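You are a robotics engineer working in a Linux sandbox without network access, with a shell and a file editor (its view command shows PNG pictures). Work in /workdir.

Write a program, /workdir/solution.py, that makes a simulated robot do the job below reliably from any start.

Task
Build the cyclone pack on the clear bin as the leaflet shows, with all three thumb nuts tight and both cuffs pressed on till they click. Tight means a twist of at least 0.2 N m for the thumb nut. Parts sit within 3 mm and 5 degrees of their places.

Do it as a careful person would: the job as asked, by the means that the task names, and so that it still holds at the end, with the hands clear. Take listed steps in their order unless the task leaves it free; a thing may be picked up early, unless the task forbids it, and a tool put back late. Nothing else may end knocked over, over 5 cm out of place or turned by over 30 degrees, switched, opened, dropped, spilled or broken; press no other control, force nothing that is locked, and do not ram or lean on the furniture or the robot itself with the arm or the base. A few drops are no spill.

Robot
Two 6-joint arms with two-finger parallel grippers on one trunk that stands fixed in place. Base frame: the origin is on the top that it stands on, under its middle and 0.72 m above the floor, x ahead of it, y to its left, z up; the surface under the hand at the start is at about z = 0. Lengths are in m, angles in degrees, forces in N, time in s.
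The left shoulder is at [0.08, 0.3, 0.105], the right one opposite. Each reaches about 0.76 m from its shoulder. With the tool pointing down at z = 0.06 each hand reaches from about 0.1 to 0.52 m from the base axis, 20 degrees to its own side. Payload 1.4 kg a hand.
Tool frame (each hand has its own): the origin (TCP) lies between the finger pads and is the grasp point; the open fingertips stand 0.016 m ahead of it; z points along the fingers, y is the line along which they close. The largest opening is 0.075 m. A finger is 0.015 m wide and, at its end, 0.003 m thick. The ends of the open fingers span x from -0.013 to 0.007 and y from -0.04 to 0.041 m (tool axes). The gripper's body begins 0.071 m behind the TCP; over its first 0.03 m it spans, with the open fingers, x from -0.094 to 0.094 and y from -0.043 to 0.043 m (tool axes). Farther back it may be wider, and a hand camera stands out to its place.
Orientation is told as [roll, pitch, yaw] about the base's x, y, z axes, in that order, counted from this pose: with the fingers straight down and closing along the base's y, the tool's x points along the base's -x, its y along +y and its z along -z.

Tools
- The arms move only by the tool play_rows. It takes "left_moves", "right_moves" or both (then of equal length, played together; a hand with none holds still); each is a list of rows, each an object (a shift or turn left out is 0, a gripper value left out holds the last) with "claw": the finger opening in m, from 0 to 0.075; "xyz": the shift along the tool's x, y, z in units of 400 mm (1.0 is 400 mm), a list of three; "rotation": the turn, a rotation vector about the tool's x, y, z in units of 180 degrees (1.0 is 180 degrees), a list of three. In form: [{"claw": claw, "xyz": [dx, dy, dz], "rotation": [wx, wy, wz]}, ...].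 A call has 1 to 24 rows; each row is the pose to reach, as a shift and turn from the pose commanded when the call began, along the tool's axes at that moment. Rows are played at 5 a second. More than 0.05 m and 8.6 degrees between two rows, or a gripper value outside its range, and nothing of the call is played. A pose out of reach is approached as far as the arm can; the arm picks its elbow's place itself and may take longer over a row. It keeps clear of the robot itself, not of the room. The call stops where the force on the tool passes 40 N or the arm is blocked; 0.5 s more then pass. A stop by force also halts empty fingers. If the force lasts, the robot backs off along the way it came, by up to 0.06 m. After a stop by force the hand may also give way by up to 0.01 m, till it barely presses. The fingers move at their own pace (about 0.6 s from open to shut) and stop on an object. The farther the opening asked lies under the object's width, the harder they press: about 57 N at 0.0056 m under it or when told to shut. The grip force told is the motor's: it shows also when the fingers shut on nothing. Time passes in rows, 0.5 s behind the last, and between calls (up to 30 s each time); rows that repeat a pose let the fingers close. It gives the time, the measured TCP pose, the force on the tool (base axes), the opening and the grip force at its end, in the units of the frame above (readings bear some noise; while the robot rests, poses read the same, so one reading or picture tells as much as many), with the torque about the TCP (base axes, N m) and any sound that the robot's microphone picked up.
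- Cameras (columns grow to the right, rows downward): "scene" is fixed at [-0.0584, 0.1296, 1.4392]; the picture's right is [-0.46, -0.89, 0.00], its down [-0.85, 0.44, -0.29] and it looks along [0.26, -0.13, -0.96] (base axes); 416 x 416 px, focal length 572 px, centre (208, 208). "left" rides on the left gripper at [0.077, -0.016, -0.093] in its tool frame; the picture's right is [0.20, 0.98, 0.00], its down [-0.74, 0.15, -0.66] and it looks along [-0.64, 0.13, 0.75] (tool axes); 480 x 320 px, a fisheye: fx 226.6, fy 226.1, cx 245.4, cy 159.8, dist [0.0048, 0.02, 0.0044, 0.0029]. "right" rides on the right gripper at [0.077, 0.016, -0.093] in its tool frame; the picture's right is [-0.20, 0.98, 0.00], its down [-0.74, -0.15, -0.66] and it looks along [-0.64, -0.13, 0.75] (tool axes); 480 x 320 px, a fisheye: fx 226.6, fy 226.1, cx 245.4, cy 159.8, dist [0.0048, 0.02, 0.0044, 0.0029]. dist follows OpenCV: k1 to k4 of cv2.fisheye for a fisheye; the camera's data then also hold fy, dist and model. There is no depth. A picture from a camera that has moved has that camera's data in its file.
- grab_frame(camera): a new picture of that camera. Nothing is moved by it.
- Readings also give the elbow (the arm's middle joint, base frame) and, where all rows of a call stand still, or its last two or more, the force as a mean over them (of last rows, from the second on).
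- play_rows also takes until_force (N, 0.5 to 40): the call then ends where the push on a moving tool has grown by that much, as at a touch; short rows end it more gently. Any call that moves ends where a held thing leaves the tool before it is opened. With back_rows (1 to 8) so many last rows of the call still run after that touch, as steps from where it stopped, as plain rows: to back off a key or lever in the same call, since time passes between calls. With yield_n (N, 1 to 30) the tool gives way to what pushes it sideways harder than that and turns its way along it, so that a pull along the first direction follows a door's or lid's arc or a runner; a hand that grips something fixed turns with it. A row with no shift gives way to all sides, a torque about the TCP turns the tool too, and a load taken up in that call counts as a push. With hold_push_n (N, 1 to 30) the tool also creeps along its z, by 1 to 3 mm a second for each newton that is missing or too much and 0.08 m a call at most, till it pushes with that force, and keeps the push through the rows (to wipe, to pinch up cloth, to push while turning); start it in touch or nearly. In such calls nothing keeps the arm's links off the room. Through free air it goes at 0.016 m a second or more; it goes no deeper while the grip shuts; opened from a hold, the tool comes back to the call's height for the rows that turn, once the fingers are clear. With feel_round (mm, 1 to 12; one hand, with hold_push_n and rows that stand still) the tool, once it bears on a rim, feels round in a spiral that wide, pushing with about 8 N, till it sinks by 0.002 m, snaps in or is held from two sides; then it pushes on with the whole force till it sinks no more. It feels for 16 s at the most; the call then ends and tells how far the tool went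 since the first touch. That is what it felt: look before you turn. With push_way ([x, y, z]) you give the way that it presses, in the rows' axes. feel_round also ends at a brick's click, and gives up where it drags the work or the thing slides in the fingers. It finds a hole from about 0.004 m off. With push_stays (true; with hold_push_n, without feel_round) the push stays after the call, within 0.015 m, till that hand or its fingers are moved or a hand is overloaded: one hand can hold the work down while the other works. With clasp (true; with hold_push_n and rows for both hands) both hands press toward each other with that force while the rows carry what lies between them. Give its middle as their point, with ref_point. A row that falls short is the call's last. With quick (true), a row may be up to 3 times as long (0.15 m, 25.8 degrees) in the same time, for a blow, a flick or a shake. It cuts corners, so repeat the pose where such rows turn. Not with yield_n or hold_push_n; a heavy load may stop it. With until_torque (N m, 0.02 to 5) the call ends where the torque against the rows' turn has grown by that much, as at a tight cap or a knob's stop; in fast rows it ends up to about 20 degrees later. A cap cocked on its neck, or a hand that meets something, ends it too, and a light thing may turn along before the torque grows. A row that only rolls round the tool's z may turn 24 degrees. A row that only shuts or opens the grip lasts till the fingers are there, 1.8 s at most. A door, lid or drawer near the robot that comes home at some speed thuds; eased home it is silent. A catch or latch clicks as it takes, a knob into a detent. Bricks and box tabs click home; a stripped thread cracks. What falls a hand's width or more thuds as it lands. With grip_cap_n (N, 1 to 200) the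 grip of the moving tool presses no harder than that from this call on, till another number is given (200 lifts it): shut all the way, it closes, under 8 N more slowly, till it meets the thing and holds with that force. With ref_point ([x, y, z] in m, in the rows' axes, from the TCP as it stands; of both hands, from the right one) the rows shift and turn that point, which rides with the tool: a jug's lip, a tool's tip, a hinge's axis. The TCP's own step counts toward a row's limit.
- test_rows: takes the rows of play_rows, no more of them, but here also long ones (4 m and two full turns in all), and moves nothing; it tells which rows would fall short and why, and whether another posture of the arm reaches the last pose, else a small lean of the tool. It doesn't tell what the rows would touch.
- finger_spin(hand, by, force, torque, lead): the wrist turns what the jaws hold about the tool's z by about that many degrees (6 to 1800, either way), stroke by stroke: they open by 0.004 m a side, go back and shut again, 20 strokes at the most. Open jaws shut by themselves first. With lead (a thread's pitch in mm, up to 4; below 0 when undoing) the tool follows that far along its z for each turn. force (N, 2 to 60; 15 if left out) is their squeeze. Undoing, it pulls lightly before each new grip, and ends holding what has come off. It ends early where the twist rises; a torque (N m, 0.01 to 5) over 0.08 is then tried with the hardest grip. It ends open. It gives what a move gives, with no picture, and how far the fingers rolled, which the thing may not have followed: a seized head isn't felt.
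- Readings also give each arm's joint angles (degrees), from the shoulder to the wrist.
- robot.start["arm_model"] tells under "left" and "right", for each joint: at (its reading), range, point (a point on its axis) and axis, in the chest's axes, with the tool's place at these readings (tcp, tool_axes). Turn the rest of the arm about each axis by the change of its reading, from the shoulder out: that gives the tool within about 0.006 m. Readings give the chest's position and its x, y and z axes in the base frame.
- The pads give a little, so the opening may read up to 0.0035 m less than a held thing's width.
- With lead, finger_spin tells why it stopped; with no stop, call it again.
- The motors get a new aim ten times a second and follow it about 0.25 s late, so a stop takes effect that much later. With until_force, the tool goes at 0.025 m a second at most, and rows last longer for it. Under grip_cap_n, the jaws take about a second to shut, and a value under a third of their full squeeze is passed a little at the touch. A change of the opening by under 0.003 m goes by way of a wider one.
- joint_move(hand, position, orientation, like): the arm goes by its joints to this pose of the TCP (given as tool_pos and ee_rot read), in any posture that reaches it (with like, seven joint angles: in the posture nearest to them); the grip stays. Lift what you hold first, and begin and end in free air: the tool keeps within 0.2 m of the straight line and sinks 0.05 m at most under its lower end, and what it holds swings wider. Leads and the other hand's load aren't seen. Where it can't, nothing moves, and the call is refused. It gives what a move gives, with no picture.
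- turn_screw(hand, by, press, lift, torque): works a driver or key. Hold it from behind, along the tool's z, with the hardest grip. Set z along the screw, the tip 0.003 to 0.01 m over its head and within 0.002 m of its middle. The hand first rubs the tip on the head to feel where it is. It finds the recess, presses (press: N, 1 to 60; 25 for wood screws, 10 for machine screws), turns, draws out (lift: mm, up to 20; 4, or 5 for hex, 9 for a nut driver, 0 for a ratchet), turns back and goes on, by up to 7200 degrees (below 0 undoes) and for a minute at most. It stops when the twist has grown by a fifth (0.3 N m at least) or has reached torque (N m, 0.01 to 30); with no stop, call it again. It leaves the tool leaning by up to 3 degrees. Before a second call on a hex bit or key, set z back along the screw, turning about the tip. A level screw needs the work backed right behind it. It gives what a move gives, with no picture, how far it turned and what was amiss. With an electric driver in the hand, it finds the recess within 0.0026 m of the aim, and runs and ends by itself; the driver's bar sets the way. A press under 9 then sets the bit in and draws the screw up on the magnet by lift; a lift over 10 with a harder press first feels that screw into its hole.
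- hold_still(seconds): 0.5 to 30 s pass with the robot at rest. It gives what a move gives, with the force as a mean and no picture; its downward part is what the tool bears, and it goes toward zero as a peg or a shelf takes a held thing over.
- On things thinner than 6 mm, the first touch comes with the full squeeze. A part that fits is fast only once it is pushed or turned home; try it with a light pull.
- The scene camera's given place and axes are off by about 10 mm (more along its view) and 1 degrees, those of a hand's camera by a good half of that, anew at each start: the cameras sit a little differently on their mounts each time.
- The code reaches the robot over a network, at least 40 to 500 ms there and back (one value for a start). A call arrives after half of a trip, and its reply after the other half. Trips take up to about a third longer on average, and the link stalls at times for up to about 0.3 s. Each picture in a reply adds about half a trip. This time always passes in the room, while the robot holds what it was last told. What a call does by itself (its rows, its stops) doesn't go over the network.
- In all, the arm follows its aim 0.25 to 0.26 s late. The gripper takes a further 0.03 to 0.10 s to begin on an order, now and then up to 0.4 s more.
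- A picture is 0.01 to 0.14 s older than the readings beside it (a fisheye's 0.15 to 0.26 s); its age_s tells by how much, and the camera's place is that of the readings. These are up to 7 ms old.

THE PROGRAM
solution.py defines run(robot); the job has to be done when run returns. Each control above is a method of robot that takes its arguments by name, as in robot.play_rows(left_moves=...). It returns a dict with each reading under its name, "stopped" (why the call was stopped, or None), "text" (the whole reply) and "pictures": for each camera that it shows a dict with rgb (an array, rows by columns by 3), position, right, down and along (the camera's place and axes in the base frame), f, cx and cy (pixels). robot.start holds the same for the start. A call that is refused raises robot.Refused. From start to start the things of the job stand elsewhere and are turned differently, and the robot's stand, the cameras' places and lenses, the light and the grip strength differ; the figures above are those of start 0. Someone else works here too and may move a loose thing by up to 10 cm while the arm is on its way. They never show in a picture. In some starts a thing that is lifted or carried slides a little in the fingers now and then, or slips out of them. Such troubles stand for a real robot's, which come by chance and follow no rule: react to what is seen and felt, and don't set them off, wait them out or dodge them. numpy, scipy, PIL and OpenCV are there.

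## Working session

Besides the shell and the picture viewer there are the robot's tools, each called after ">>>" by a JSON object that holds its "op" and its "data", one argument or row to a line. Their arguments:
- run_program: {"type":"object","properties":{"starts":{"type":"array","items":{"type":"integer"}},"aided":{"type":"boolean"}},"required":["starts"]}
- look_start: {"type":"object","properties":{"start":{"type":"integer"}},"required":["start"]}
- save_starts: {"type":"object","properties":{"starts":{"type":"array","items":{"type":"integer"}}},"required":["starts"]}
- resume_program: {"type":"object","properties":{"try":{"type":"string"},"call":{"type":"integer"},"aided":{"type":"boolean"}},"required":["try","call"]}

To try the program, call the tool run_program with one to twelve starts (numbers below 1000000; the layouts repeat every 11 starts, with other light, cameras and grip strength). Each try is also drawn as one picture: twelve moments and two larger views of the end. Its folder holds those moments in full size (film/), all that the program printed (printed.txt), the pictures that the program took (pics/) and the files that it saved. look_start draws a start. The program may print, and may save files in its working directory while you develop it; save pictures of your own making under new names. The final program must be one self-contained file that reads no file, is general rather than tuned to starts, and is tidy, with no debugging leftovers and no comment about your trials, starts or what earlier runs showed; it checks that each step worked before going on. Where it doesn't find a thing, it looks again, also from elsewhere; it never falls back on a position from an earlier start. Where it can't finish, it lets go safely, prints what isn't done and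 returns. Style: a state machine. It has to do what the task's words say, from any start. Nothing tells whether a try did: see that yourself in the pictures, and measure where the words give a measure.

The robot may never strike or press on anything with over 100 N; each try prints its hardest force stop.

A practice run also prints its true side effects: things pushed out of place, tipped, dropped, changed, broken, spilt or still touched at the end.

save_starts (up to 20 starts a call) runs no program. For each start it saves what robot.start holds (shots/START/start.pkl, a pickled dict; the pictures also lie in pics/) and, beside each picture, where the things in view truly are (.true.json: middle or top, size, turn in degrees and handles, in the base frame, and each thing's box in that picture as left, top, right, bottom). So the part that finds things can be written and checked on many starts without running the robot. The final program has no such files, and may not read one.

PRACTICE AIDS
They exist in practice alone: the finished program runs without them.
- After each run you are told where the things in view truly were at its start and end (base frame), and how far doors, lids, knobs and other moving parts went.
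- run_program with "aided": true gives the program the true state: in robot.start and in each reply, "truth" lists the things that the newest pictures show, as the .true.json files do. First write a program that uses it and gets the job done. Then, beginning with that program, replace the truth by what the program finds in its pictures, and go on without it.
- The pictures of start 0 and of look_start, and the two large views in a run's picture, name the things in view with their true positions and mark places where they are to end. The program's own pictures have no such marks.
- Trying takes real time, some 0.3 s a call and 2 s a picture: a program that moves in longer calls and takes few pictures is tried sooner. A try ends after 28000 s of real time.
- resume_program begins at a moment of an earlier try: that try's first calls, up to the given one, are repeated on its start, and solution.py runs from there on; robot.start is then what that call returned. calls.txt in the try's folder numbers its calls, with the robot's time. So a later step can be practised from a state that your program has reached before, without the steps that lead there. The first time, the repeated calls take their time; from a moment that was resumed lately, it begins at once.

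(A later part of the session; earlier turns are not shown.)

```bash
cd /workdir; cat src/a_base.py src/c_fit.py
```

```text
"""Builds the cyclone pack on the clear bin with two arms and their hand cameras."""
import copy
import itertools
import math

import cv2
import numpy as np
import scipy.sparse as sparse
from scipy.ndimage import gaussian_filter
from scipy.optimize import linear_sum_assignment
from scipy.spatial import ConvexHull
from scipy.spatial.transform import Rotation

cv2.setNumThreads(1)

HANDS = ("left", "right")
SIDE = {"left": 1, "right": -1}
JOINTS = [0, 1, 3, 4, 5, 6]
TOOL_DOWN = np.diag([-1.0, 1.0, -1.0])
UP = np.array([0.0, 0.0, 1.0])
MM = 0.001


# ---------------------------------------------------------------- geometry

def norm(v):
    return math.sqrt(float(np.dot(v, v)))


def wrap(degrees):
    return (degrees + 180.0) % 360.0 - 180.0


def turn(vector):
    """Rotation matrix of a rotation vector."""
    angle = norm(vector)
    if angle < 1e-12:
        return np.eye(3)
    x, y, z = np.asarray(vector) / angle
    c, s = math.cos(angle), math.sin(angle)
    d = 1 - c
    return np.array([[c + x * x * d, x * y * d - z * s, x * z * d + y * s],
                     [x * y * d + z * s, c + y * y * d, y * z * d - x * s],
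                     [x * z * d - y * s, y * z * d + x * s, c + z * z * d]])


def turn_vector(R):
    """Rotation vector of a rotation matrix."""
    v = 0.5 * np.array([R[2, 1] - R[1, 2], R[0, 2] - R[2, 0], R[1, 0] - R[0, 1]])
    s, c = norm(v), 0.5 * (R[0, 0] + R[1, 1] + R[2, 2] - 1)
    if c < -0.9:
        return Rotation.from_matrix(R).as_rotvec()
    return v if s < 1e-9 else v * (math.atan2(s, c) / s)


def yaw_turn(degrees):
    return turn(UP * math.radians(degrees))


def pose(position=(0, 0, 0), R=None):
    T = np.eye(4)
    T[:3, 3] = position
    if R is not None:
        T[:3, :3] = R
    return T


def inverse(T):
    return pose(-T[:3, :3].T @ T[:3, 3], T[:3, :3].T)


def apply(T, points):
    return np.asarray(points) @ T[:3, :3].T + T[:3, 3]


def shifted(T, shift):
    return pose(T[:3, 3] + shift, T[:3, :3])


def at_height(T, z):
    return shifted(T, UP * (z - T[2, 3]))


def nudged(T, step):
    """T moved by step[:3] and turned about its own origin by step[3:] (outer axes)."""
    return pose(T[:3, 3] + step[:3], turn(step[3:]) @ T[:3, :3])


def gap(A, B):
    """The step that nudges A onto B."""
    return np.concatenate([B[:3, 3] - A[:3, 3], turn_vector(B[:3, :3] @ A[:3, :3].T)])


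def yaw_of(T):
    return math.degrees(math.atan2(T[1, 0] - T[0, 1], T[0, 0] + T[1, 1]))


def lean_of(T):
    return math.degrees(math.acos(min(1.0, max(-1.0, T[2, 2]))))


def tool_axes(heading, tilt):
    """Fingers leaning by tilt towards heading, closing along a level line."""
    return yaw_turn(heading) @ turn([0, -math.radians(tilt), 0]) @ TOOL_DOWN


def read_pose(reply, hand):
    R = Rotation.from_euler("xyz", reply[hand + "_ee_rot"], degrees=True).as_matrix()
    return pose(reply[hand + "_tool_pos"], R @ TOOL_DOWN)


def read_joints(reply, hand):
    return np.radians(np.array(reply[hand + "_joint angles"], float)[JOINTS])


def cross_rows(a, b):
    return a[..., [1, 2, 0]] * b[..., [2, 0, 1]] - a[..., [2, 0, 1]] * b[..., [1, 2, 0]]


def angle_about(axis, a, b):
    """The turn about axis that takes the direction a nearest to b."""
    return math.atan2(axis @ cross_rows(a, b), a @ b - (a @ axis) * (b @ axis))


# ---------------------------------------------------------------- arm model

class Chain:
    """Kinematics of one arm and the errors between its readings and its true pose."""

    OFFSETS, MOUNT, SAG = slice(0, 6), slice(6, 12), slice(12, 16)
    LENS, BASE, LINKS = slice(16, 20), slice(20, 26), slice(26, 41)
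    ERROR_MEAN = np.r_[np.radians([0, 0.2, -0.6, 0, 0, 0]), np.zeros(6), np.radians([0.05, 0.12, 0.27, 0.66]),
                       0.35, 0.2, -0.6, 0, 0, 0, -2 * MM, np.radians([0, -0.9, 0]), np.zeros(15)]
    ERROR_SPREAD = np.r_[np.radians([1, 1, 1.5, 3, 3, 4]), [7 * MM] * 3, np.radians([0.5] * 3),
                         np.radians([0.03, 0.07, 0.12, 0.3]), 0.4, 0.4, 0.6, 0.6,
                         6 * MM, 6 * MM, 3 * MM, np.radians([0.6, 0.6, 0.3]), [0.6 * MM] * 15]
    PLAY = np.radians([0.11, 0.02, 0.02, 0.02, 0.06, 0.03])

    def __init__(self, model, chest):
        self.zero = np.radians(np.array(model["at"])[JOINTS])
        self.limits = np.radians(np.array(model["range"])[JOINTS])
        self.points = np.array(model["point"])[JOINTS] + chest
        axes = np.array(model["axis"])[JOINTS]
        self.axes = axes / np.linalg.norm(axes, axis=1)[:, None]
        R = Rotation.from_matrix(np.array(model["tool_axes"]).T).as_matrix()
        self.tool = pose(np.array(model["tcp"]) + chest, R)
        self.errors, self.white = self.ERROR_MEAN.copy(), np.full(3, 180.0)

    def frames(self, q, flawed=False):
        """Tool pose, a point on and the direction of each joint axis, and each link's turn."""
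        R, t = np.eye(3), np.zeros(3)
        if flawed:
            base, links = self.errors[self.BASE], self.errors[self.LINKS].reshape(5, 3)
            R = turn(base[3:])
            t = self.points[0] + base[:3] - R @ self.points[0]
        points, axes, turns = np.empty((6, 3)), np.empty((6, 3)), []
        for i in range(6):
            points[i] = R @ self.points[i] + t
            axes[i] = R @ self.axes[i]
            Q = turn(axes[i] * (q[i] - self.zero[i]))
            R, t = Q @ R, Q @ (t - points[i]) + points[i]
            turns.append(R)
            if flawed and i < 5:
                t = t + R @ links[i]
        return pose(t, R) @ self.tool, points, axes, turns

    def forward(self, q):
        """The pose of the tool as the robot reads and commands it."""
        return self.frames(q)[0]

    def true_angles(self, q, drift):
        """drift tells, from -1 to 1, on which side of its play each joint lies."""
        angles = q + self.errors[self.OFFSETS] - self.PLAY * drift
        angles[1:5] += self.errors[self.SAG] * self.weight_torque(q)[1:5]
        return angles

    def true_pose(self, q, drift=0.0):
        return self.frames(self.true_angles(q, drift), True)[0]

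    def mount(self):
        error = self.errors[self.MOUNT]
        return pose(error[:3], turn(error[3:]))

    def error_slopes(self, q, camera):
        """How the camera's pose (6) and lens (4) change with each of the errors."""
        _, pivots, axes, turns = self.frames(self.true_angles(q, 0.0), True)
        eye, slopes = camera[:3, 3], np.zeros((10, len(self.errors)))
        joints = np.vstack([cross_rows(axes, eye - pivots).T, axes.T])
        slopes[:6, self.OFFSETS] = joints
        slopes[:6, self.MOUNT] = np.kron(np.eye(2), camera[:3, :3])
        slopes[:6, self.SAG] = joints[:, 1:5] * self.weight_torque(q)[1:5]
        slopes[6:, self.LENS] = np.eye(4)
        slopes[:6, self.BASE] = np.eye(6)
        slopes[:3, self.BASE][:, 3:] = cross_rows(np.eye(3), eye - pivots[0]).T
        slopes[:3, self.LINKS] = np.hstack(turns[:5])
        return slopes

    def weight_torque(self, q):
        """Torque of the arm's own weight on each joint."""
        T, p, axes, _ = self.frames(q)
        centres = [(p[1] + p[2]) / 2, (p[2] + p[3]) / 2, (p[3] + p[4]) / 2, p[5],
                   apply(T, [-0.04, 0, -0.09])]
        torque = np.zeros(6)
        for link, (mass, centre) in enumerate(zip((1.2, 0.9, 0.4, 0.4, 0.6), centres)):
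            lever = centre - p[:link + 2]
            a = axes[:link + 2]
            torque[:link + 2] += 9.81 * mass * (a[:, 1] * lever[:, 0] - a[:, 0] * lever[:, 1])
        return torque

    def jacobian(self, q, flawed=False):
        T, points, axes, _ = self.frames(q, flawed)
        return T, np.vstack([cross_rows(axes, T[:3, 3] - points).T, axes.T])

    def guess(self, T):
        """Joint angles for T in closed form, good to a degree or two, and whatever their limits."""
        p, axes = self.points, self.axes
        wrist = p[4] + axes[4] * ((p[5] - p[4]) @ axes[4])
        motion = T @ inverse(self.tool)
        swing = angle_about(axes[0], wrist - p[0], apply(motion, wrist) - p[0])
        motion = pose(p[0], turn(-swing * axes[0])) @ pose(-p[0]) @ motion
        last = motion[:3, :3] @ axes[5]
        pitch = angle_about(axes[1], axes[4], cross_rows(axes[1], last))
        R = turn(pitch * axes[1])
        bend = angle_about(axes[4], axes[5], R.T @ last)
        roll = turn_vector((R @ turn(bend * axes[4])).T @ motion[:3, :3]) @ axes[5]
        span = apply(motion, wrist) - R @ (wrist - p[3]) - p[1]
        upper, fore = p[2] - p[1], p[3] - p[2]
        a, b, c = norm(upper), norm(fore), norm(span)
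        elbow = math.acos(min(1.0, max(-1.0, (c * c - a * a - b * b) / (2 * a * b))))
        elbow -= angle_about(axes[1], upper, fore)
        shoulder = angle_about(axes[1], upper + turn(elbow * axes[1]) @ fore, span)
        q = self.zero + [swing, shoulder, elbow, pitch - shoulder - elbow, bend, roll]
        return (q - self.errors[self.OFFSETS] + math.pi) % (2 * math.pi) - math.pi

    def solve(self, T, margin=3.0):
        """Joint readings at which the tool truly is at T, or None."""
        low = self.limits[:, 0] + math.radians(margin)
        high = self.limits[:, 1] - math.radians(margin)
        low[2] = max(low[2], math.radians(14))
        q = self.guess(T)
        for step in range(6):
            slack = 0.0 if step > 1 else 0.1
            if (q < low - slack).any() or (q > high + slack).any():
                return None
            now, J = self.jacobian(self.true_angles(q, 0.0), True)
            error = gap(now, T)
            if step > 1 and norm(error) < 5e-5:
                return q
            q = q + J.T @ np.linalg.solve(J @ J.T + 1e-7 * np.eye(6), error)
        return None

    def fine_angles(self, q, T):
        """The joint readings q made finer by the reading T of the tool's pose."""
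        now, J = self.jacobian(q)
        weight = np.r_[[12.0] * 3, [1.0] * 3]
        J = J * weight[:, None]
        return q + np.linalg.solve(J.T @ J + np.eye(6), J.T @ (gap(now, T) * weight))


# ---------------------------------------------------------------- cameras

def hull_planes(corners):
    """Faces of the convex body with these corners (mm)."""
    return np.unique(ConvexHull(np.array(corners) * MM).equations.round(7), axis=0)


def finger_piece(*levels):
    return hull_planes([(x, y, z) for z, back, thick in levels for x in (7, back) for y in (0, thick)])


FINGER_HULLS = [finger_piece((16, -5, 2.8), (9, -10.5, 3.9), (-11.8, -29, 7.4)),
                finger_piece((-11.8, -29, 7.4), (-45, -59, 21.4), (-58, -72, 25))]
PALM_HULL = hull_planes([(x, y, z) for x in (-94, 8) for y in (-50, 50) for z in (-54, -130)])


class View:
    """A hand camera's picture with its calibrated pose."""

    def __init__(self, picture, hand, chain, q, drift, opening, other_arm):
        self.rgb = np.asarray(picture["rgb"])
        self.hand, self.chain, self.q, self.drift, self.opening = hand, chain, q, drift, opening
        axes = np.c_[picture["right"], picture["down"], picture["along"]]
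        read = pose(picture["position"], Rotation.from_matrix(axes).as_matrix())
        self.on_tool = inverse(chain.forward(q)) @ read
        self.told = np.array([picture["f"], picture["fy"], picture["cx"], picture["cy"]], float)
        self.dist = np.array(picture["dist"], float)
        self.other_arm, self.gradient = other_arm, None
        self.recalibrate()

    def recalibrate(self):
        self.tool = self.chain.true_pose(self.q, self.drift)
        self.T = self.tool @ self.on_tool @ self.chain.mount()
        self.lens = self.told + self.chain.errors[Chain.LENS]

    def taken_from(self, q, other_arm):
        """The view, without a picture, that the same camera would have at the joint angles q."""
        view = copy.copy(self)
        view.q, view.drift, view.opening, view.other_arm = q, 0.0, 0.075, other_arm
        view.rgb = view.gradient = None
        view.recalibrate()
        return view

    def inside(self, pixels):
        u, v = pixels[..., 0], pixels[..., 1]
        return (u > 3) & (u < 476) & (v > 3) & (v < 316) & (np.hypot(u - 245, v - 160) < 245)

    def behind_hand(self, points, margin=1.2 * MM):
        """Whether the camera's own hand hides each point."""
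        back = inverse(self.tool)
        eye = apply(back, self.T[:3, 3])
        way = apply(back, points) - eye
        pieces = [(PALM_HULL, np.ones(3), 0.0)]
        pieces += [(planes, np.array([1, side, 1]), self.opening / 2) for planes in FINGER_HULLS for side in (-1, 1)]
        hidden = np.zeros(len(points), bool)
        for planes, mirror, out in pieces:
            rate = (way * mirror) @ planes[:, :3].T + 1e-12
            share = (margin - planes[:, 3] - planes[:, :3] @ (eye * mirror - [0, out, 0])) / rate
            enter = np.where(rate < 0, share, 0).max(1)
            hidden |= enter < np.where(rate > 0, share, 1).min(1, initial=1)
        return hidden

    def behind_other_arm(self, points):
        way = points - self.T[:3, 3]
        length = np.linalg.norm(way, axis=1)[:, None]
        centres = self.other_arm[:, :3] - self.T[:3, 3]
        along = np.clip((way / length) @ centres.T, 0, length)
        return ((centres ** 2).sum(1) - 2 * along * ((way / length) @ centres.T) + along ** 2
                < self.other_arm[:, 3] ** 2).any(1)

    def shows(self, points, margin=1.2 * MM):
        """Whether each point is in the picture and not behind the robot."""
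        shown = self.inside(self.project(points))
        shown[shown] = ~(self.behind_hand(points[shown], margin) | self.behind_other_arm(points[shown]))
        return shown

    def sees(self, point, within):
        """Whether the point is near and roughly ahead of the camera."""
        way = point - self.T[:3, 3]
        return norm(way) < within and way @ self.T[:3, 2] > 0.4 * norm(way)

    def free_pixels(self):
        """Mask of the pixels that show the room."""
        pixels = np.dstack(np.meshgrid(np.arange(120), np.arange(80))).reshape(-1, 2) * 4 + 1.5
        free = self.inside(pixels) & ~self.behind_hand(self.T[:3, 3] + self.rays(pixels), 3 * MM)
        return np.kron(free.reshape(80, 120), np.ones((4, 4))).astype(np.uint8)

    def slopes(self):
        """Colour gradients along x and y, on a scale that does not depend on the light."""
        if self.gradient is None:
            light = cv2.GaussianBlur((self.rgb.astype(np.float32) / 180) ** 2.2, (0, 0), 0.6)
            around = cv2.blur(cv2.blur(light.mean(2), (15, 15)), (15, 15)) + 0.03
            gradient = np.dstack([cv2.Scharr(light, -1, 1, 0), cv2.Scharr(light, -1, 0, 1)])
            self.gradient = np.round(gradient * (52 * around ** -0.8)[..., None]).astype(np.int16)
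        return self.gradient

    def bend(self, angle):
        k, a = self.dist, angle * angle
        return angle * (1 + a * (k[0] + a * (k[1] + a * (k[2] + a * k[3]))))

    def pixels_of(self, X):
        """Pixels of points given in the camera's frame."""
        r = np.hypot(X[..., 0], X[..., 1]) + 1e-12
        scale = self.bend(np.arctan2(r, X[..., 2])) / r
        return X[..., :2] * scale[..., None] * self.lens[:2] + self.lens[2:]

    def project(self, points):
        return self.pixels_of((np.asarray(points) - self.T[:3, 3]) @ self.T[:3, :3])

    def bearings(self, pixels):
        """Unit rays of pixels in the camera's frame."""
        xy = (np.asarray(pixels, float) - self.lens[2:]) / self.lens[:2]
        r = np.hypot(xy[..., 0], xy[..., 1]) + 1e-12
        table = np.linspace(0, 1.5, 600)
        angle = np.interp(r, self.bend(table), table)
        return np.concatenate([xy * (np.sin(angle) / r)[..., None], np.cos(angle)[..., None]], -1)

    def rays(self, pixels):
        return self.bearings(pixels) @ self.T[:3, :3].T

    def on_plane(self, pixels, height):
        ray = self.rays(pixels)
        return self.T[:3, 3] + ray * ((height - self.T[2, 3]) / ray[..., 2])[..., None]


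# ---------------------------------------------------------------- shapes and their outlines

class Shape:
    """A rigid thing made of turned solids and boxes; measures are in mm.

    A solid is (x, y, profile). Its profile runs through points (r, z) with the material on the
    left; a third entry marks a rim that shows even where it is no outline. Holes (x, y, r) go
    through flat faces. A box is (low corner, high corner); the edges of the first one's top show.
    """

    def __init__(self, solids, holes=(), boxes=()):
        walls, rims, circles = [], [], []
        for x, y, profile in solids:
            normals = []
            for a, b in zip(profile, profile[1:]):
                length = math.hypot(b[0] - a[0], b[1] - a[1]) + 1e-9
                normals.append(((b[1] - a[1]) / length, (a[0] - b[0]) / length))
                walls.append((x, y, a[0], a[1], b[0], b[1]))
            for k, corner in enumerate(profile):
                closed = profile[0][:2] == profile[-1][:2]
                if corner[0] <= 0 or (closed and k == len(profile) - 1):
                    continue
                before = normals[k - 1] if k or closed else normals[0]
                after = normals[min(k, len(normals) - 1)]
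                shows = len(corner) > 2
                if not shows and before[0] * after[1] - before[1] * after[0] <= 0.01:
                    continue
                if max(before[1], after[1]) > 0.5:
                    circles.append((x, y, *corner[:2]))
                count = int(min(72, max(14, 2.2 * corner[0])))
                for angle in (np.arange(count) + 0.5) * 2 * math.pi / count:
                    c, s = math.cos(angle), math.sin(angle)
                    rims.append((x + corner[0] * c, y + corner[0] * s, corner[1], -s, c, 0,
                                 before[0] * c, before[0] * s, before[1],
                                 after[0] * c, after[0] * s, after[1], shows))
        for (x0, y0, _), (x1, y1, z) in boxes[:1]:
            rims += [(x, y, z, 1, 0, 0, *[0] * 6, 1) for x in np.arange(x0 + 2, x1, 4) for y in (y0, y1)]
            rims += [(x, y, z, 0, 1, 0, *[0] * 6, 1) for y in np.arange(y0 + 2, y1, 4) for x in (x0, x1)]
        self.boxes = np.array(boxes, float).reshape(-1, 2, 3) * MM
        rims = np.array(rims, float).reshape(-1, 13)
        self.rim_points, self.rim_ways = rims[:, :3] * MM, rims[:, 3:6]
        self.rim_faces, self.rim_shows = (rims[:, 6:9], rims[:, 9:12]), rims[:, 12] > 0
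        walls = np.array(walls, float).reshape(-1, 6) * MM
        flat = np.abs(walls[:, 5] - walls[:, 3]) < 1e-6
        self.flats, self.slopes = walls[flat], walls[~flat]
        self.holes = np.array(holes, float).reshape(-1, 3) * MM
        self.height = self.rim_points[:, 2].max()
        self.radius = np.linalg.norm(self.rim_points[:, :2], axis=1).max() + MM
        sides = []
        for x, y, r0, z0, r1, z1 in self.slopes[self.slopes[:, 5] > self.slopes[:, 3] + 4.5 * MM]:
            count = int((z1 - z0) / (2.2 * MM))
            for share in (np.arange(count) + 0.5) / count:
                sides.append((x, y, r0 + share * (r1 - r0), z0 + share * (z1 - z0), (r1 - r0) / (z1 - z0)))
        self.sides = np.array(sides).reshape(-1, 5)
        circles = np.array([c for c in circles if c[2] > 3.1]) * MM
        tops = np.c_[circles[:, 0] + 0.6 * circles[:, 2], circles[:, 1] + 0.8 * circles[:, 2], circles[:, 3]]
        self.circles = circles[~self.hides(tops, 100 * UP)]

    def edges(self, eye):
        """Points and directions of the edges that would show from eye if nothing hid them."""
        sight = eye - self.rim_points
        facing = [(sight * face).sum(1) for face in self.rim_faces]
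        keep = self.rim_shows | (facing[0] * facing[1] < 0)
        points, ways = [self.rim_points[keep]], [self.rim_ways[keep]]
        x, y, r, z, slope = self.sides.T
        cosine = (r + slope * (eye[2] - z)) / (np.hypot(eye[0] - x, eye[1] - y) + 1e-9)
        keep = np.abs(cosine) < 0.97
        for sign in (-1, 1):
            angle = np.arctan2(eye[1] - y, eye[0] - x) + sign * np.arccos(np.clip(cosine, -1, 1))
            c, s = np.cos(angle), np.sin(angle)
            points.append(np.c_[x + r * c, y + r * s, z][keep])
            ways.append(np.c_[slope * c, slope * s, np.ones_like(c)][keep])
        return np.concatenate(points), np.concatenate(ways)

    def hides(self, points, eye):
        """Whether the shape lies between each point and eye."""
        way = eye - points
        way /= np.linalg.norm(way, axis=1)[:, None]
        px, py, pz = points.T[:, :, None]
        dx, dy, dz = way.T[:, :, None]
        near = 0.6 * MM
        x, y, r0, z0, r1, _ = self.flats.T
        s = (z0 - pz) / np.where(np.abs(dz) < 1e-9, 1e-9, dz)
        X, Y = px + s * dx, py + s * dy
        r = np.hypot(X - x, Y - y)
        hit = (s > near) & ((r - r0) * (r - r1) < 0)
        if len(self.holes):
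            i, j = np.nonzero(hit)
            hx, hy, hr = self.holes.T
            hit[i, j] = ~(np.hypot(X[i, j, None] - hx, Y[i, j, None] - hy) < hr).any(1)
        hidden = hit.any(1)
        x, y, r0, z0, r1, z1 = self.slopes.T
        slope = (r1 - r0) / (z1 - z0)
        radius = r0 + slope * (pz - z0) - 0.05 * MM * np.sign(z1 - z0)
        a = dx * dx + dy * dy - (slope * dz) ** 2
        a = np.where(np.abs(a) < 1e-9, 1e-9, a)
        b = (px - x) * dx + (py - y) * dy - radius * slope * dz
        disc = b * b - a * ((px - x) ** 2 + (py - y) ** 2 - radius ** 2)
        root = np.sqrt(np.maximum(disc, 0))
        for s in ((-b - root) / a, (-b + root) / a):
            z = pz + s * dz
            hidden |= ((disc > 0) & (s > near) & ((z - z0) * (z - z1) < 0)).any(1)
        for box in self.boxes:
            s = (box[:, None] - points) / (way + 1e-12)
            hidden |= np.maximum(s.min(0).max(1), near) < s.max(0).min(1)
        return hidden


def hidden_by(bodies, points, eye):
    """Whether any of the bodies (shape, pose) lies between each point and eye."""
    hidden = np.zeros(len(points), bool)
    way = eye - points
    length = np.linalg.norm(way, axis=1)
    for shape, T in bodies:
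        offset = apply(T, [0, 0, shape.height / 2]) - points
        along = np.clip((offset * way).sum(1) / length ** 2, 0, 1)
        reach = math.hypot(shape.radius, shape.height / 2)
        rows = np.flatnonzero(~hidden & (np.linalg.norm(offset - along[:, None] * way, axis=1) < reach))
        if len(rows):
            back = inverse(T)
            hidden[rows] = shape.hides(apply(back, points[rows]), apply(back, eye))
    return hidden


def sample(image, pixels):
    """Bilinear samples of an image at an array of pixels."""
    pixels = np.asarray(pixels, np.float32)
    flat = pixels.reshape(-1, 2)
    if not len(flat):
        return np.zeros(pixels.shape[:-1] + image.shape[2:], image.dtype)
    padded = np.zeros((-(-len(flat) // 512) * 512, 2), np.float32)
    padded[:len(flat)] = flat
    values = cv2.remap(image, padded.reshape(-1, 512, 2), None, cv2.INTER_LINEAR)
    return values.reshape((-1,) + image.shape[2:])[:len(flat)].reshape(pixels.shape[:-1] + image.shape[2:])


class Trace:
    """The edges of a shape that show in one view, and the picture's edges beside them."""

    STEP = 0.5

    def __init__(self, view, shape, T, others=(), reach=4.0):
        self.view = view
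        eye = view.T[:3, 3]
        points, ways = shape.edges(apply(inverse(T), eye))
        pixels = view.project(apply(T, points))
        keep = np.flatnonzero(view.shows(apply(T, points)))
        keep = keep[~hidden_by([(shape, T), *others], apply(T, points[keep]), eye)]
        self.points, self.pixels = points[keep], pixels[keep]
        along = view.project(apply(T, self.points + 0.1 * MM * ways[keep])) - self.pixels
        along /= np.linalg.norm(along, axis=1)[:, None] + 1e-12
        self.normals = np.c_[-along[:, 1], along[:, 0]]
        self.offsets = np.arange(-reach - self.STEP, reach + self.STEP + 0.01, self.STEP)
        spots = self.pixels[:, None, :] + self.offsets[:, None] * self.normals[:, None, :]
        slopes = sample(view.slopes(), spots).reshape(len(keep), len(self.offsets), 2, 3) / 20
        across = np.linalg.norm(np.einsum("nkac,na->nkc", slopes, self.normals), axis=2)
        sideways = np.linalg.norm(np.einsum("nkac,na->nkc", slopes, along), axis=2)
        left, middle, right = across[:, :-2], across[:, 1:-1], across[:, 2:]
        peak = (middle > left) & (middle >= right) & (middle > 1.3 * sideways[:, 1:-1])
        peak &= view.inside(spots[:, 1:-1])
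        bend = np.minimum(left + right - 2 * middle, -1e-6)
        self.found = self.offsets[1:-1] + self.STEP * np.clip(0.5 * (left - right) / bend, -0.5, 0.5)
        strength = np.where(peak, middle, 0)
        self.trust = strength ** 2 / (strength ** 2 + 5.0 ** 2)
        self.trust *= np.sqrt(strength / (strength.max(1, keepdims=True, initial=0) + 1e-6))

    def moved(self, T):
        """How far each edge point has moved across its edge when the shape is at T."""
        return ((self.view.project(apply(T, self.points)) - self.pixels) * self.normals).sum(1)

    def match(self, moved, width):
        """Distance to the likeliest picture edge and the weight that it deserves."""
        miss = self.found - moved[:, None]
        weight = self.trust / (1 + (miss / width) ** 2) ** 2
        rows, best = np.arange(len(miss)), weight.argmax(1)
        return miss[rows, best], weight[rows, best]


class Fit:
    """Result of a fit: the motion, the share of edges found, their number and what stays unsure."""

    def __init__(self, T, quality, count, spread, step):
        self.T, self.quality, self.count, self.spread, self.step = T, quality, count, spread, step


def fit_shapes(bodies, views, spread, frame, others=(), reach=4.0, start=None):
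    """Finds the one motion that lays the bodies (shape, pose) on the edges in the views.

    spread tells how large it may be: three shifts and three turns in the axes of frame.
    The search begins at start. The result's T is the motion.
    """
    spread = np.maximum(np.array(spread, float), 1e-7)
    free = np.flatnonzero(spread > 1e-6)
    back = inverse(frame)

    def motion(x):
        return frame @ pose(x[:3], turn(x[3:])) @ back

    x = np.zeros(6) if start is None else np.array(start, float)
    quality, count, H = 0.0, 0, np.diag(spread[free] ** -2.0)
    for span, widths in ((reach, (0.7 * reach, 0.5 * reach, 0.35 * reach, 1.2)), (2.5, (1.2, 0.9, 0.7, 0.7))):
        moved = [(shape, motion(x) @ T) for shape, T in bodies]
        traces = [(Trace(view, shape, T, [*others, *moved[:k], *moved[k + 1:]], span), bodies[k][1])
                  for view in views for k, (shape, T) in enumerate(moved)]
        traces = [(trace, T) for trace, T in traces if len(trace.points) >= 6]
        if not traces:
            return Fit(motion(x), 0.0, 0, spread, x)
        count = sum(len(trace.points) for trace, _ in traces)
        J = np.stack([np.concatenate([trace.moved(motion(x + 1e-5 * np.eye(6)[k]) @ T) for trace, T in traces])
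                      for k in free], 1) * 1e5
        traces = [trace for trace, _ in traces]
        bounds = np.cumsum([len(trace.points) for trace in traces])[:-1]
        share = np.concatenate([np.full(len(t.points), min(1.0, 80 / len(t.points))) for t in traces])
        begun = x.copy()
        for width in np.repeat(widths, 2):
            shifts = np.split(J @ (x - begun)[free], bounds)
            miss, weight = map(np.concatenate, zip(*[t.match(m, width) for t, m in zip(traces, shifts)]))
            quality = float(weight.mean())
            weight = weight * share / max(0.6, 0.6 * width) ** 2
            H = J.T @ (J * weight[:, None]) + np.diag(spread[free] ** -2.0)
            x[free] += np.linalg.solve(H, J.T @ (weight * miss) - x[free] / spread[free] ** 2)
    left = np.zeros(6)
    left[free] = np.sqrt(np.diag(np.linalg.inv(H)))
    return Fit(motion(x), quality, count, left, x)
```

```bash
cd /workdir; cat src/c_gauge.py src/d_parts.py
```

```text
# ---------------------------------------------------------------- self-calibration

FINGER_EDGES = np.array([[(6.67, 3.41, 12), (6.93, 7.44, -11.81)], [(6.93, 7.44, -11.81), (6.9, 21.37, -45)],
                         [(-54.67, 2.53, -40), (-11.01, -0.37, 8)]]) * MM


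def pixel_slopes(view, points):
    """Pixels of points, and how they change with the point (3) and with the camera's pose and lens (10)."""
    pixels = view.project(points)
    by_point = np.stack([(view.project(points + e) - pixels) * 1e6 for e in np.eye(3) * 1e-6], -1)
    by_view = np.empty((len(points), 2, 10))
    by_view[:, :, :3] = -by_point
    by_view[:, :, 3:6] = cross_rows(by_point, (points - view.T[:3, 3])[:, None, :])
    by_view[:, :, 6:8] = ((pixels - view.lens[2:]) / view.lens[:2])[:, :, None] * np.eye(2)
    by_view[:, :, 8:] = np.eye(2)
    return pixels, by_point, by_view


def gauge_mount(views):
    """Finds how a camera sits on its hand from the outline of the open fingers.

    Returns what this tells about the arm's errors (information matrix, errors), or None.
    """
    view, chain = views[0], views[0].chain
    light = np.mean([(v.rgb.mean(2) / 180) ** 2.2 for v in views], 0).astype(np.float32)
    half = np.mean([v.opening for v in views]) / 2
    share = np.linspace(0.05, 0.92, 12)[:, None]
    lines = [(edge + [0, half, 0]) * [1, side, 1] for side in (1, -1) for edge in FINGER_EDGES]
    points = np.vstack([a + share * (b - a) for a, b in lines])
    ahead = np.vstack([a + (share + 0.01) * (b - a) for a, b in lines])

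    def outline():
        view.recalibrate()
        pixels, _, by_view = pixel_slopes(view, apply(view.tool, points))
        along = (view.project(apply(view.tool, ahead)) - pixels) * np.repeat([-1, 1], len(points) // 2)[:, None]
        normals = np.c_[-along[:, 1], along[:, 0]] / np.linalg.norm(along, axis=1)[:, None]
        return pixels, normals, np.einsum("na,nak->nk", normals, by_view)

    _, normals, _ = outline()
    shifts = np.stack(np.meshgrid(*[np.arange(-24, 25, 2) * MM] * 3), -1).reshape(-1, 3)
    soft, contrast = cv2.GaussianBlur(np.log(light + 0.05), (0, 0), 2.0), 0.0
    for point, normal in zip(apply(inverse(view.T) @ view.tool, points), normals):
        pixels = view.pixels_of(point - shifts)
        contrast = contrast + sample(soft, pixels + 3 * normal) - sample(soft, pixels - 3 * normal)
    chain.errors[Chain.MOUNT][:3] += shifts[contrast.argmax()]
    for reach in (6, 5, 3, 3, 3, 3):
        pixels, normals, by_view = outline()
        offsets = np.linspace(-reach, reach, 8 * reach + 1)
        rise = np.diff(sample(light, pixels[:, None] + offsets[:, None] * normals[:, None]), axis=1)
        top = np.maximum(rise - 0.5 * rise.max(1, keepdims=True), 1e-9)
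        miss = top @ (offsets[1:] - 0.125) / top.sum(1)
        weight = (rise.max(1) > 0.01) / (0.6 ** 2 + miss ** 2)
        J = by_view @ chain.error_slopes(view.q, view.T)
        J[:, :Chain.MOUNT.start] = J[:, Chain.SAG] = J[:, Chain.BASE.start:] = 0
        H, prior = J.T @ (J * weight[:, None]), Chain.ERROR_SPREAD ** -2.0
        chain.errors += np.linalg.solve(H + np.diag(prior),
                                        J.T @ (weight * miss) - prior * (chain.errors - Chain.ERROR_MEAN))
    for each in views:
        each.recalibrate()
    return (H, chain.errors.copy()) if np.mean(np.abs(miss) < 1.0) > 0.7 else None


def feature_tracks(views):
    """Picture points that show the same spot of the room in three or more views."""
    sift = cv2.SIFT_create(nfeatures=600, contrastThreshold=0.02)
    masks = {view.hand: view for view in views}
    masks = {hand: cv2.erode(view.free_pixels(), np.ones((9, 9), np.uint8)) for hand, view in masks.items()}
    found = []
    for view in views:
        keys, codes = sift.detectAndCompute(cv2.cvtColor(view.rgb, cv2.COLOR_RGB2GRAY), masks[view.hand])
        pixels = np.array([key.pt for key in keys]).reshape(-1, 2) - 0.25
        codes = np.ones((0, 128), np.float32) if codes is None else codes
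        keep = ~view.behind_other_arm(view.T[:3, 3] + view.rays(pixels))
        found.append((pixels[keep], np.sqrt(codes / codes.sum(1, keepdims=True))[keep], view.bearings(pixels[keep])))
    parent = {}

    def root(item):
        while parent.setdefault(item, item) != item:
            parent[item] = parent[parent[item]]
            item = parent[item]
        return item

    for i, (_, codes_i, rays_i) in enumerate(found):
        for j, (_, codes_j, rays_j) in enumerate(found[:i]):
            if min(len(codes_i), len(codes_j)) < 20 or views[i].T[:3, 2] @ views[j].T[:3, 2] < 0.1:
                continue
            distance = 2 - 2 * codes_i @ codes_j.T
            rows = np.arange(len(distance))
            best = distance.argmin(1)
            mutual = distance.argmin(0)[best] == rows
            first = distance[rows, best]
            distance[rows, best] = 9
            a = rows[mutual & (first < 0.6 * distance.min(1))]
            b = best[a]
            if len(a) < 15:
                continue
            _, inlier = cv2.findEssentialMat(rays_i[a, :2] / rays_i[a, 2:], rays_j[b, :2] / rays_j[b, 2:],
                                             np.eye(3), cv2.USAC_FAST, 0.99, 0.006, 200)
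            if inlier is not None and inlier.sum() >= 14:
                for x, y in zip(a[inlier[:, 0] > 0], b[inlier[:, 0] > 0]):
                    parent[root((i, x))] = root((j, y))
    groups = {}
    for item in list(parent):
        groups.setdefault(root(item), []).append(item)
    return [[(i, found[i][0][k]) for i, k in group] for group in groups.values()
            if len(group) >= 3 and len({i for i, _ in group}) == len(group)]


class Adjustment:
    """Least-squares fit of both arms' errors to a set of views.

    Besides the errors, each view has a little slack of its own, and each thing its place and yaw.
    """

    SLACK = np.r_[[0.4 * MM] * 3, [0.0012] * 3]

    def __init__(self, views, mounts):
        self.views, self.mounts = views, mounts
        self.chains = {view.hand: view.chain for view in views}
        self.slack = np.zeros((len(views), 6))
        self.spots, self.spot_miss = np.zeros((0, 3)), np.inf

    def solve(self, H, b, things=()):
        """One step, given the normal equations for ten numbers a view and four a thing."""
        count, width = len(self.views), len(Chain.ERROR_MEAN)
        first = {hand: 6 * count + width * k for k, hand in enumerate(self.chains)}
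        size = 6 * count + width * len(first)
        link = np.zeros((len(b), size + 4 * len(things)))
        link[10 * count:, size:] = np.eye(4 * len(things))
        for i, view in enumerate(self.views):
            link[10 * i:10 * i + 6, 6 * i:6 * i + 6] = np.eye(6)
            link[10 * i:10 * i + 10, first[view.hand]:first[view.hand] + width] = view.chain.error_slopes(view.q, view.T)
        prior = np.r_[np.tile(self.SLACK, count), np.tile(Chain.ERROR_SPREAD, len(first)),
                      np.tile([0.02, 0.02, 0.3 * MM, 0.1], len(things))] ** -2.0
        state = np.r_[self.slack.ravel(), *[c.errors - Chain.ERROR_MEAN for c in self.chains.values()],
                      *[(0, 0, thing.T[2, 3], 0) for thing in things]]
        H, b = link.T @ H @ link + np.diag(prior), link.T @ b - prior * state
        for hand, chain in self.chains.items():
            part, (known, errors) = slice(first[hand], first[hand] + width), self.mounts[hand]
            H[part, part] += known
            b[part] += known @ (errors - chain.errors)
        change = np.linalg.solve(H, b)
        self.slack += change[:6 * count].reshape(count, 6)
        for hand, chain in self.chains.items():
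            chain.errors += change[first[hand]:first[hand] + width]
        for view, slack in zip(self.views, self.slack):
            view.recalibrate()
            view.T = nudged(view.T, slack)
        for thing, step in zip(things, change[size:].reshape(-1, 4)):
            thing.T = nudged(thing.T, np.insert(step, 3, [0, 0]))
        return (link @ change)[:10 * count]

    def match_features(self):
        """Fits the errors to spots that show in several views; returns whether there were enough."""
        tracks = feature_tracks(self.views)
        if len(tracks) < 60:
            return False
        self.view_of = np.array([i for track in tracks for i, _ in track])
        self.spot_of = np.array([k for k, track in enumerate(tracks) for _ in track])
        self.seen = np.array([pixel for track in tracks for _, pixel in track])
        self.members = [np.flatnonzero(self.view_of == i) for i in range(len(self.views))]
        rays = np.empty((len(self.seen), 3))
        for view, rows in zip(self.views, self.members):
            rays[rows] = view.rays(self.seen[rows])
        eyes = np.array([view.T[:3, 3] for view in self.views])[self.view_of]
        across = np.eye(3) - rays[:, :, None] * rays[:, None, :]
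        A, b = np.zeros((len(tracks), 3, 3)), np.zeros((len(tracks), 3))
        np.add.at(A, self.spot_of, across + 0.005 * np.eye(3))
        np.add.at(b, self.spot_of, np.einsum("nij,nj->ni", across, eyes) + 0.005 * (eyes + 0.4 * rays))
        self.spots = np.linalg.solve(A, b[..., None])[..., 0]
        for step in range(26):
            self.step(max(0.5, 20 * 0.8 ** step))
        return np.median(self.spot_miss) < 0.7

    def step(self, scale, things=(), H=0.0, b=0.0):
        """One step on the spots, weighed as if off by scale pixels, and on any further equations."""
        count, spots = len(self.seen), len(self.spots)
        miss, by_point, by_view = np.empty((count, 2)), np.empty((count, 2, 3)), np.empty((count, 2, 10))
        for view, rows in zip(self.views, self.members):
            pixels, by_point[rows], by_view[rows] = pixel_slopes(view, self.spots[self.spot_of[rows]])
            miss[rows] = self.seen[rows] - pixels
        self.spot_miss = np.linalg.norm(miss, axis=1)
        weight = 1 / np.hypot(scale, self.spot_miss)
        order = np.arange(count + 1)
        Jv = sparse.bsr_matrix((by_view * weight[:, None, None], self.view_of, order),
                               shape=(2 * count, 10 * len(self.views))).tocsr()
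        Jp = sparse.bsr_matrix((by_point * weight[:, None, None], self.spot_of, order),
                               shape=(2 * count, 3 * spots)).tocsr()
        r = (miss * weight[:, None]).ravel()
        D = np.tile(100 * np.eye(3), (spots, 1, 1))
        np.add.at(D, self.spot_of, np.einsum("nki,nkj,n->nij", by_point, by_point, weight ** 2))
        self.spot_spread = np.linalg.inv(D)
        spread = sparse.bsr_matrix((self.spot_spread, np.arange(spots), np.arange(spots + 1))).tocsr()
        B = Jv.T @ Jp
        BD = B @ spread
        more = (0, 4 * len(things))
        change = self.solve(H + np.pad((Jv.T @ Jv - BD @ B.T).toarray(), more),
                            b + np.pad(Jv.T @ r - BD @ (Jp.T @ r), more), things)
        self.spots += (spread @ (Jp.T @ r - B.T @ change)).reshape(-1, 3)

    def sure_spots(self):
        return self.spots[np.trace(self.spot_spread, axis1=1, axis2=2) < 0.008 ** 2]

    def match_things(self, things, reach):
        """Fits the errors and the places of things that stand on the table to their edges."""
        bodies = [(thing.kind.shape, thing.T) for thing in things]
        traces = []
        for i, view in enumerate(self.views):
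            for k, (shape, T) in enumerate(bodies):
                if view.sees(T[:3, 3], 0.45):
                    trace = Trace(view, shape, T, bodies[:k] + bodies[k + 1:], reach)
                    traces += [(i, k, trace)] * (len(trace.points) >= 6)
            view.gradient = None
        size = 10 * len(self.views) + 4 * len(things)
        for width in (0.6 * reach, 0.4 * reach, 1.2, 0.9, 0.7):
            H, b = np.zeros((size, size)), np.zeros(size)
            for i, k, trace in traces:
                T = things[k].T
                points = apply(T, trace.points)
                pixels, by_point, by_view = pixel_slopes(trace.view, points)
                miss, weight = trace.match(((pixels - trace.pixels) * trace.normals).sum(1), width)
                across = np.einsum("na,nak->nk", trace.normals, by_point)
                spin = cross_rows(points - T[:3, 3], across)[:, 2] * bool(things[k].kind.period)
                J = np.c_[np.einsum("na,nak->nk", trace.normals, by_view), across, spin]
                weight = weight * min(0.5, 40 / len(miss)) / max(0.6, 0.6 * width) ** 2
                own = np.r_[10 * i:10 * i + 10, 10 * len(self.views) + 4 * k + np.arange(4)]
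                H[np.ix_(own, own)] += J.T @ (J * weight[:, None])
                b[own] += J.T @ (weight * miss)
            self.step(0.5, things, H, b)


# ---------------------------------------------------------------- the parts (mm)

def ring(count, radius, first=0.0):
    angles = np.radians(first + 360.0 * np.arange(count) / count)
    return [(radius * math.cos(a), radius * math.sin(a)) for a in angles]


EARS = ring(3, 70.1)
CONE_HOLES = ring(6, 38.1, 30.0)
INLET = (-81.2, 0.0)


def pipe(inner, outer, low, high):
    return [(inner, low, 1), (outer, low), (outer, high), (inner, high, 1), (inner, low)]


def bores(holes, low, high):
    return [(x, y, [(r + 0.01, high), (r, high), (r, low), (r + 0.01, low)]) for x, y, r in holes]


def plate_shape(low, high, ear_high, hole, hub):
    holes = [(x, y, hole) for x, y in CONE_HOLES] if hole else []
    solids = [(0, 0, [(0, low), (56.2, low), (56.2, high)] + hub)]
    solids += [(x, y, pipe(3.3, 8.35, low, ear_high)) for x, y in EARS]
    return Shape(solids + bores(holes, low, high), holes)


def plate_bulk(high, ear_low, ear_high, *hub):
    return [(0, 0, 0, 56.2, 0, high), *[(x, y, 0, 8.4, ear_low, ear_high) for x, y in EARS],
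            *[(0, 0, 0, r, 0, z) for r, z in hub]]


def blocks(*rows):
    """Upright obstacles as rows (x, y, inner, outer, low, high, half length, half width, yaw).

    A row that ends after high is a ring; the others are boxes with outer added all round.
    """
    return np.array([(*row, 0, 0, 0)[:9] for row in rows], float).reshape(-1, 9)


def balls(points, radius=0.0):
    return np.c_[points, np.full(len(points), radius)]


class Kind:
    """A sort of part.

    bulk lists blocks that enclose it. It is gripped where it is width wide, with the fingertips
    at the height tips. In the pack its foot is at the height seat; on its way there it is
    lined up at the height entry, and it comes to rest proud by so much until it is pressed or
    turned home. It looks the same after a turn by period degrees (0: after any turn). colour
    is in percent of the table's. Lying on its side it leans by lying degrees. If two_way, its
    ends are alike.
    """

    def __init__(self, name, shape, bulk, colour=None, period=0, width=0, tips=0, seat=0, entry=0, proud=0,
                 lying=90, two_way=False):
        self.name, self.shape, self.colour = name, shape, colour
        self.period, self.lying, self.two_way = period, lying, two_way
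        self.width, self.tips, self.seat, self.entry, self.proud = np.array([width, tips, seat, entry, proud]) * MM
        self.bulk = blocks(*bulk) * MM
        self.height, self.radius = self.bulk[:, 5].max(), shape.radius
        points = []
        for x, y, _, outer, low, high in self.bulk[:, :6]:
            points.append((x, y, (low + high) / 2))
            for radius in np.arange(outer, 0, -0.014):
                for z in np.linspace(low, high, 2 + int((high - low) / 0.02) * (radius == outer)):
                    points += [(x + u, y + v, z) for u, v in ring(max(4, int(radius / 0.002)), radius)]
        self.skin = np.array(points) if width else shape.rim_points

    def lowest(self, T):
        return apply(T, self.shape.rim_points)[:, 2].min()

    def leaning(self, lean):
        """Its pose when it leans about its y axis and touches the table, with its middle over the origin."""
        R = turn([0, math.radians(lean), 0])
        return pose([-R[0, 2] * self.height / 2, 0, -self.lowest(pose(R=R))], R)

    def sway(self):
        """A lean from which it is sure to drop back on its foot."""
        foot = self.shape.rim_points[self.shape.rim_points[:, 2] < MM]
        return 0 if self.period else 0.4 * math.degrees(math.atan2(np.linalg.norm(foot, axis=1).max(), self.height / 2))

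    def slants(self):
        """Turns that take its axis, in even steps, to all directions in which it is worth looking for."""
        step, most = (10, 40) if self.period else (20, 100 if self.two_way else 180)
        for lean in range(0, most + 1, step):
            count = max(1, round(360 / step * math.sin(math.radians(lean))))
            yield from (yaw_turn(360 * k / count) @ turn([0, math.radians(lean), 0]) for k in range(count))

    def levelled(self, T):
        """The pose T, with a round part spun so that its y axis is level."""
        return T if self.period else T @ pose(R=yaw_turn(math.degrees(math.atan2(-T[2, 1], -T[2, 0]))))


def turned(profile):
    return Shape([(0, 0, profile)])


TUBE = Kind("red dust tube",
            turned([(0, 0), (15.8, 0), (15.8, 22.8), (23.9, 22.8), (23.9, 26), (15.9, 26), (15.9, 78),
                    (13, 78, 1), (13, 20), (0, 20)]),
            [(0, 0, 0, 16, 0, 78), (0, 0, 0, 24, 22, 26)],
            width=32, tips=57, seat=14, entry=27, lying=98.7, colour=(68, 25, 24))
INLET_CUFF = Kind("green inlet cuff",
                  turned([(11, 0, 1), (16.2, 0), (16.2, 33), (14.5, 36), (11, 36, 1), (11, 0)]),
                  [(0, 0, 0, 16.3, 0, 36)], width=31, tips=13, seat=62, entry=71, proud=1, colour=(26, 55, 37))
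SHROUD = Kind("mesh shroud",
              turned([(0, 0), (28.2, 0), (28.2, 52), (26, 52), (25.9, 49.4), (16.6, 49.4, 1),
                      (16.6, 20), (0, 20)]),
              [(0, 0, 0, 28.2, 0, 52)], width=56, tips=36, seat=40, entry=92, two_way=True, colour=(64, 67, 72))
CARRIER = Kind("black cone carrier", plate_shape(0, 5, 19, 10.6, [(7.55, 5), (7.55, 43), (0, 43)]),
               plate_bulk(5, 0, 19, (7.6, 43)),
               width=15, tips=20, seat=104, entry=145, period=120, colour=(18, 19, 22))
CONE = Kind("purple cone",
            turned([(0, 0), (4.2, 0), (11, 30), (12.45, 30), (12.45, 44), (9.9, 44, 1), (2, 3), (0, 3)]),
            [(0, 0, 0, 12.5, 30, 44), (0, 0, 0, 10.5, 15, 30), (0, 0, 0, 7.5, 0, 15)],
            width=25, tips=32, seat=79, entry=109, lying=74.6, colour=(37, 28, 65))
GASKET = Kind("orange gasket",
              plate_shape(0, 4.2, 4.2, 6.35, [(12.2, 4.2), (12.2, 15.3), (8.5, 15.3, 1), (8.5, 1), (0, 1)]),
              plate_bulk(4.2, 0, 4.2, (12.2, 15.3)),
              width=24, tips=6.5, seat=123, entry=147, period=120, colour=(85, 43, 20))
PLATE = Kind("grey vortex plate",
             plate_shape(12, 16, 16, 3.3, [(16.2, 16), (16.2, 36), (13, 36, 1), (13, 17), (0, 17)]),
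             plate_bulk(16, 12, 16, (16.3, 36)),
             width=32, tips=19, seat=115, entry=135, period=120, colour=(36, 40, 50))
FILTER = Kind("white pleated filter", turned(pipe(17.1, 22.2, 0, 32)),
              [(0, 0, 0, 22.4, 0, 32)], width=44, tips=12, seat=131, entry=151, two_way=True, colour=(46, 48, 52))
SLEEVE = Kind("blue foam sleeve", turned(pipe(23.1, 28.9, 0, 31)),
              [(0, 0, 0, 29, 0, 31)], width=57, tips=11, seat=131, entry=163, two_way=True, colour=(20, 42, 69))
LID = Kind("purple filter lid",
           plate_shape(0, 4.3, 4.3, 0, [(33.3, 4.3), (33.3, 33.7), (29.1, 38.6), (16.4, 38.6), (16.4, 50),
                                        (10.6, 50), (10.6, 60), (8.5, 60, 1), (8.5, 40), (0, 40)]),
           plate_bulk(4.3, 0, 4.3, (33.4, 38.6), (16.4, 50), (11, 60)),
           width=66, tips=15, seat=131, entry=163, period=120, colour=(35, 24, 70))
NUT = Kind("thumb nut",
           turned([(0, 0), (7.3, 0, 1), (7.3, 3.8), (12.2, 3.8), (12.2, 14.5), (5.6, 14.5), (5.1, 15.5, 1),
                   (0, 15.5)]),
           [(0, 0, 0, 12.6, 0, 15)], width=25, tips=3.5, seat=135.3, entry=145, proud=5.5, colour=(22, 23, 24))
OUTLET_CUFF = Kind("yellow outlet cuff",
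                   turned([(10.6, 0, 1), (16, 0), (16, 14), (14.8, 14), (14.8, 28), (10.6, 28, 1), (10.6, 0)]),
                   [(0, 0, 0, 16.1, 0, 28)], width=31, tips=7, seat=181, entry=191, proud=1, colour=(85, 71, 25))

BIN = Kind("clear bin",
           Shape([(0, 0, [(53, 98.7), (57, 98.7), (57, 104), (53, 104), (53, 98.7)]),
                  (0, 0, [(0, 11.5), (11.4, 11.5), (11.4, 26.5, 1), (0, 26.5)]),
                  (0, 0, [(61.1, 5), (61.1, 22.1, 1), (56.1, 22.1), (56.1, 11.5, 1), (0, 11.5)]),
                  (*INLET, [(0, 33), (16.3, 33), (16.3, 62), (11.4, 62, 1), (11.4, 70.7), (0, 70.7)]),
                  *[(x, y, [(0, 92.5), (8.4, 92.5), (8.4, 104), (3, 104), (3, 144.5), (0, 144.5)])
                    for x, y in EARS]],
                 boxes=[((-75.3, -75.3, 0), (75.3, 75.3, 5))]),
           [(0, 0, 0, 0, 0, 6, 75.3, 75.3),
            (0, 0, 53, 57, 0, 104), (0, 0, 53, 61, 0, 22), (0, 0, 0, 11.4, 0, 27),
            (*INLET, 0, 16.3, 33, 62), (*INLET, 0, 11.4, 62, 71), (-68, 0, 0, 15, 33, 62),
            *[(x, y, 0, 8.4, 92, 104) for x, y in EARS], *[(x, y, 0, 3, 104, 145) for x, y in EARS]],
           period=360)
RACK = Kind("wooden rack",
            Shape(bores([(x, y, 10.6) for x in (-23, 23) for y in (-44, 0, 44)], 30, 35),
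                  boxes=[((-45, -66, 30), (45, 66, 35)), ((-45, -66, 0), (45, -60, 30)), ((-45, 60, 0), (45, 66, 30))]),
            [(0, 0, 0, 0, 29, 35, 45, 66), (0, -63, 0, 0, 0, 35, 45, 3), (0, 63, 0, 0, 0, 35, 45, 3)], period=180)

CENTRE = [(0.0, 0.0)]
LEAFLET_STEPS = [(TUBE, CENTRE), (INLET_CUFF, [INLET]), (SHROUD, CENTRE), (CARRIER, CENTRE), (CONE, CONE_HOLES),
                 (GASKET, CENTRE), (PLATE, CENTRE), (FILTER, CENTRE), (SLEEVE, CENTRE), (LID, CENTRE),
                 (NUT, EARS), (OUTLET_CUFF, CENTRE)]
COUNTS = {BIN: 1, RACK: 1, **{kind: len(places) for kind, places in LEAFLET_STEPS}}


class Thing:
    """A part in the room: its pose, whether it is in the pack, and how far it has been screwed on."""

    def __init__(self, kind, T):
        self.kind, self.T, self.fitted, self.turned = kind, T, False, 0

    def upright(self):
        return lean_of(self.T) < 8

    def middle(self):
        return apply(self.T, UP * self.kind.height / 2)

    def bulk(self):
        """Blocks that enclose it."""
        if not self.upright():
            size = 4 * MM
            return blocks(*[(x, y, 0, size, z - size, z) for x, y, z in apply(self.T, self.kind.skin)])
        rows = self.kind.bulk.copy()
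        rows[:, :2] = apply(self.T, np.c_[rows[:, :2], rows[:, 4:6].mean(1)])[:, :2]
        rows[:, 4:6] += self.T[2, 3]
        rows[rows[:, 4] < 3 * MM, 4] = -0.02
        rows[:, 8] = math.radians(yaw_of(self.T))
        return rows


def distances(spheres, obstacles):
    """Gap between each sphere (x, y, z, r) and the nearest of the blocks."""
    low, high = spheres[:, :3].min(0) - 0.07, spheres[:, :3].max(0) + 0.07
    c, s = np.cos(obstacles[:, 8:]), np.sin(obstacles[:, 8:])
    size = obstacles[:, 3:4] + np.abs(c) * obstacles[:, [6, 7]] + np.abs(s) * obstacles[:, [7, 6]]
    near = (obstacles[:, :2] + size > low[:2]).all(1) & (obstacles[:, :2] - size < high[:2]).all(1)
    x, y, inner, outer, bottom, top, length, width, yaw = obstacles[near & (obstacles[:, 5] > low[2])].T
    x, y, z = spheres[:, :1] - x, spheres[:, 1:2] - y, spheres[:, 2:3]
    out, box = np.sqrt(x * x + y * y), length > 0
    x, y, c, s = x[:, box], y[:, box], np.cos(yaw[box]), np.sin(yaw[box])
    out[:, box] = beyond(np.abs(c * x + s * y) - length[box], np.abs(c * y - s * x) - width[box])
    radial = np.maximum(np.where(inner > 0, inner - out, -1.0), out - outer)
    return beyond(radial, np.maximum(bottom - z, z - top)).min(1, initial=0.1) - spheres[:, 3]


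def beyond(a, b):
    """Distance from a corner's material, given the distances from its two faces."""
    return np.sqrt(np.maximum(a, 0) ** 2 + np.maximum(b, 0) ** 2) + np.minimum(np.maximum(a, b), 0)


def clearance(spheres, obstacles):
    return distances(spheres, obstacles).min()
```

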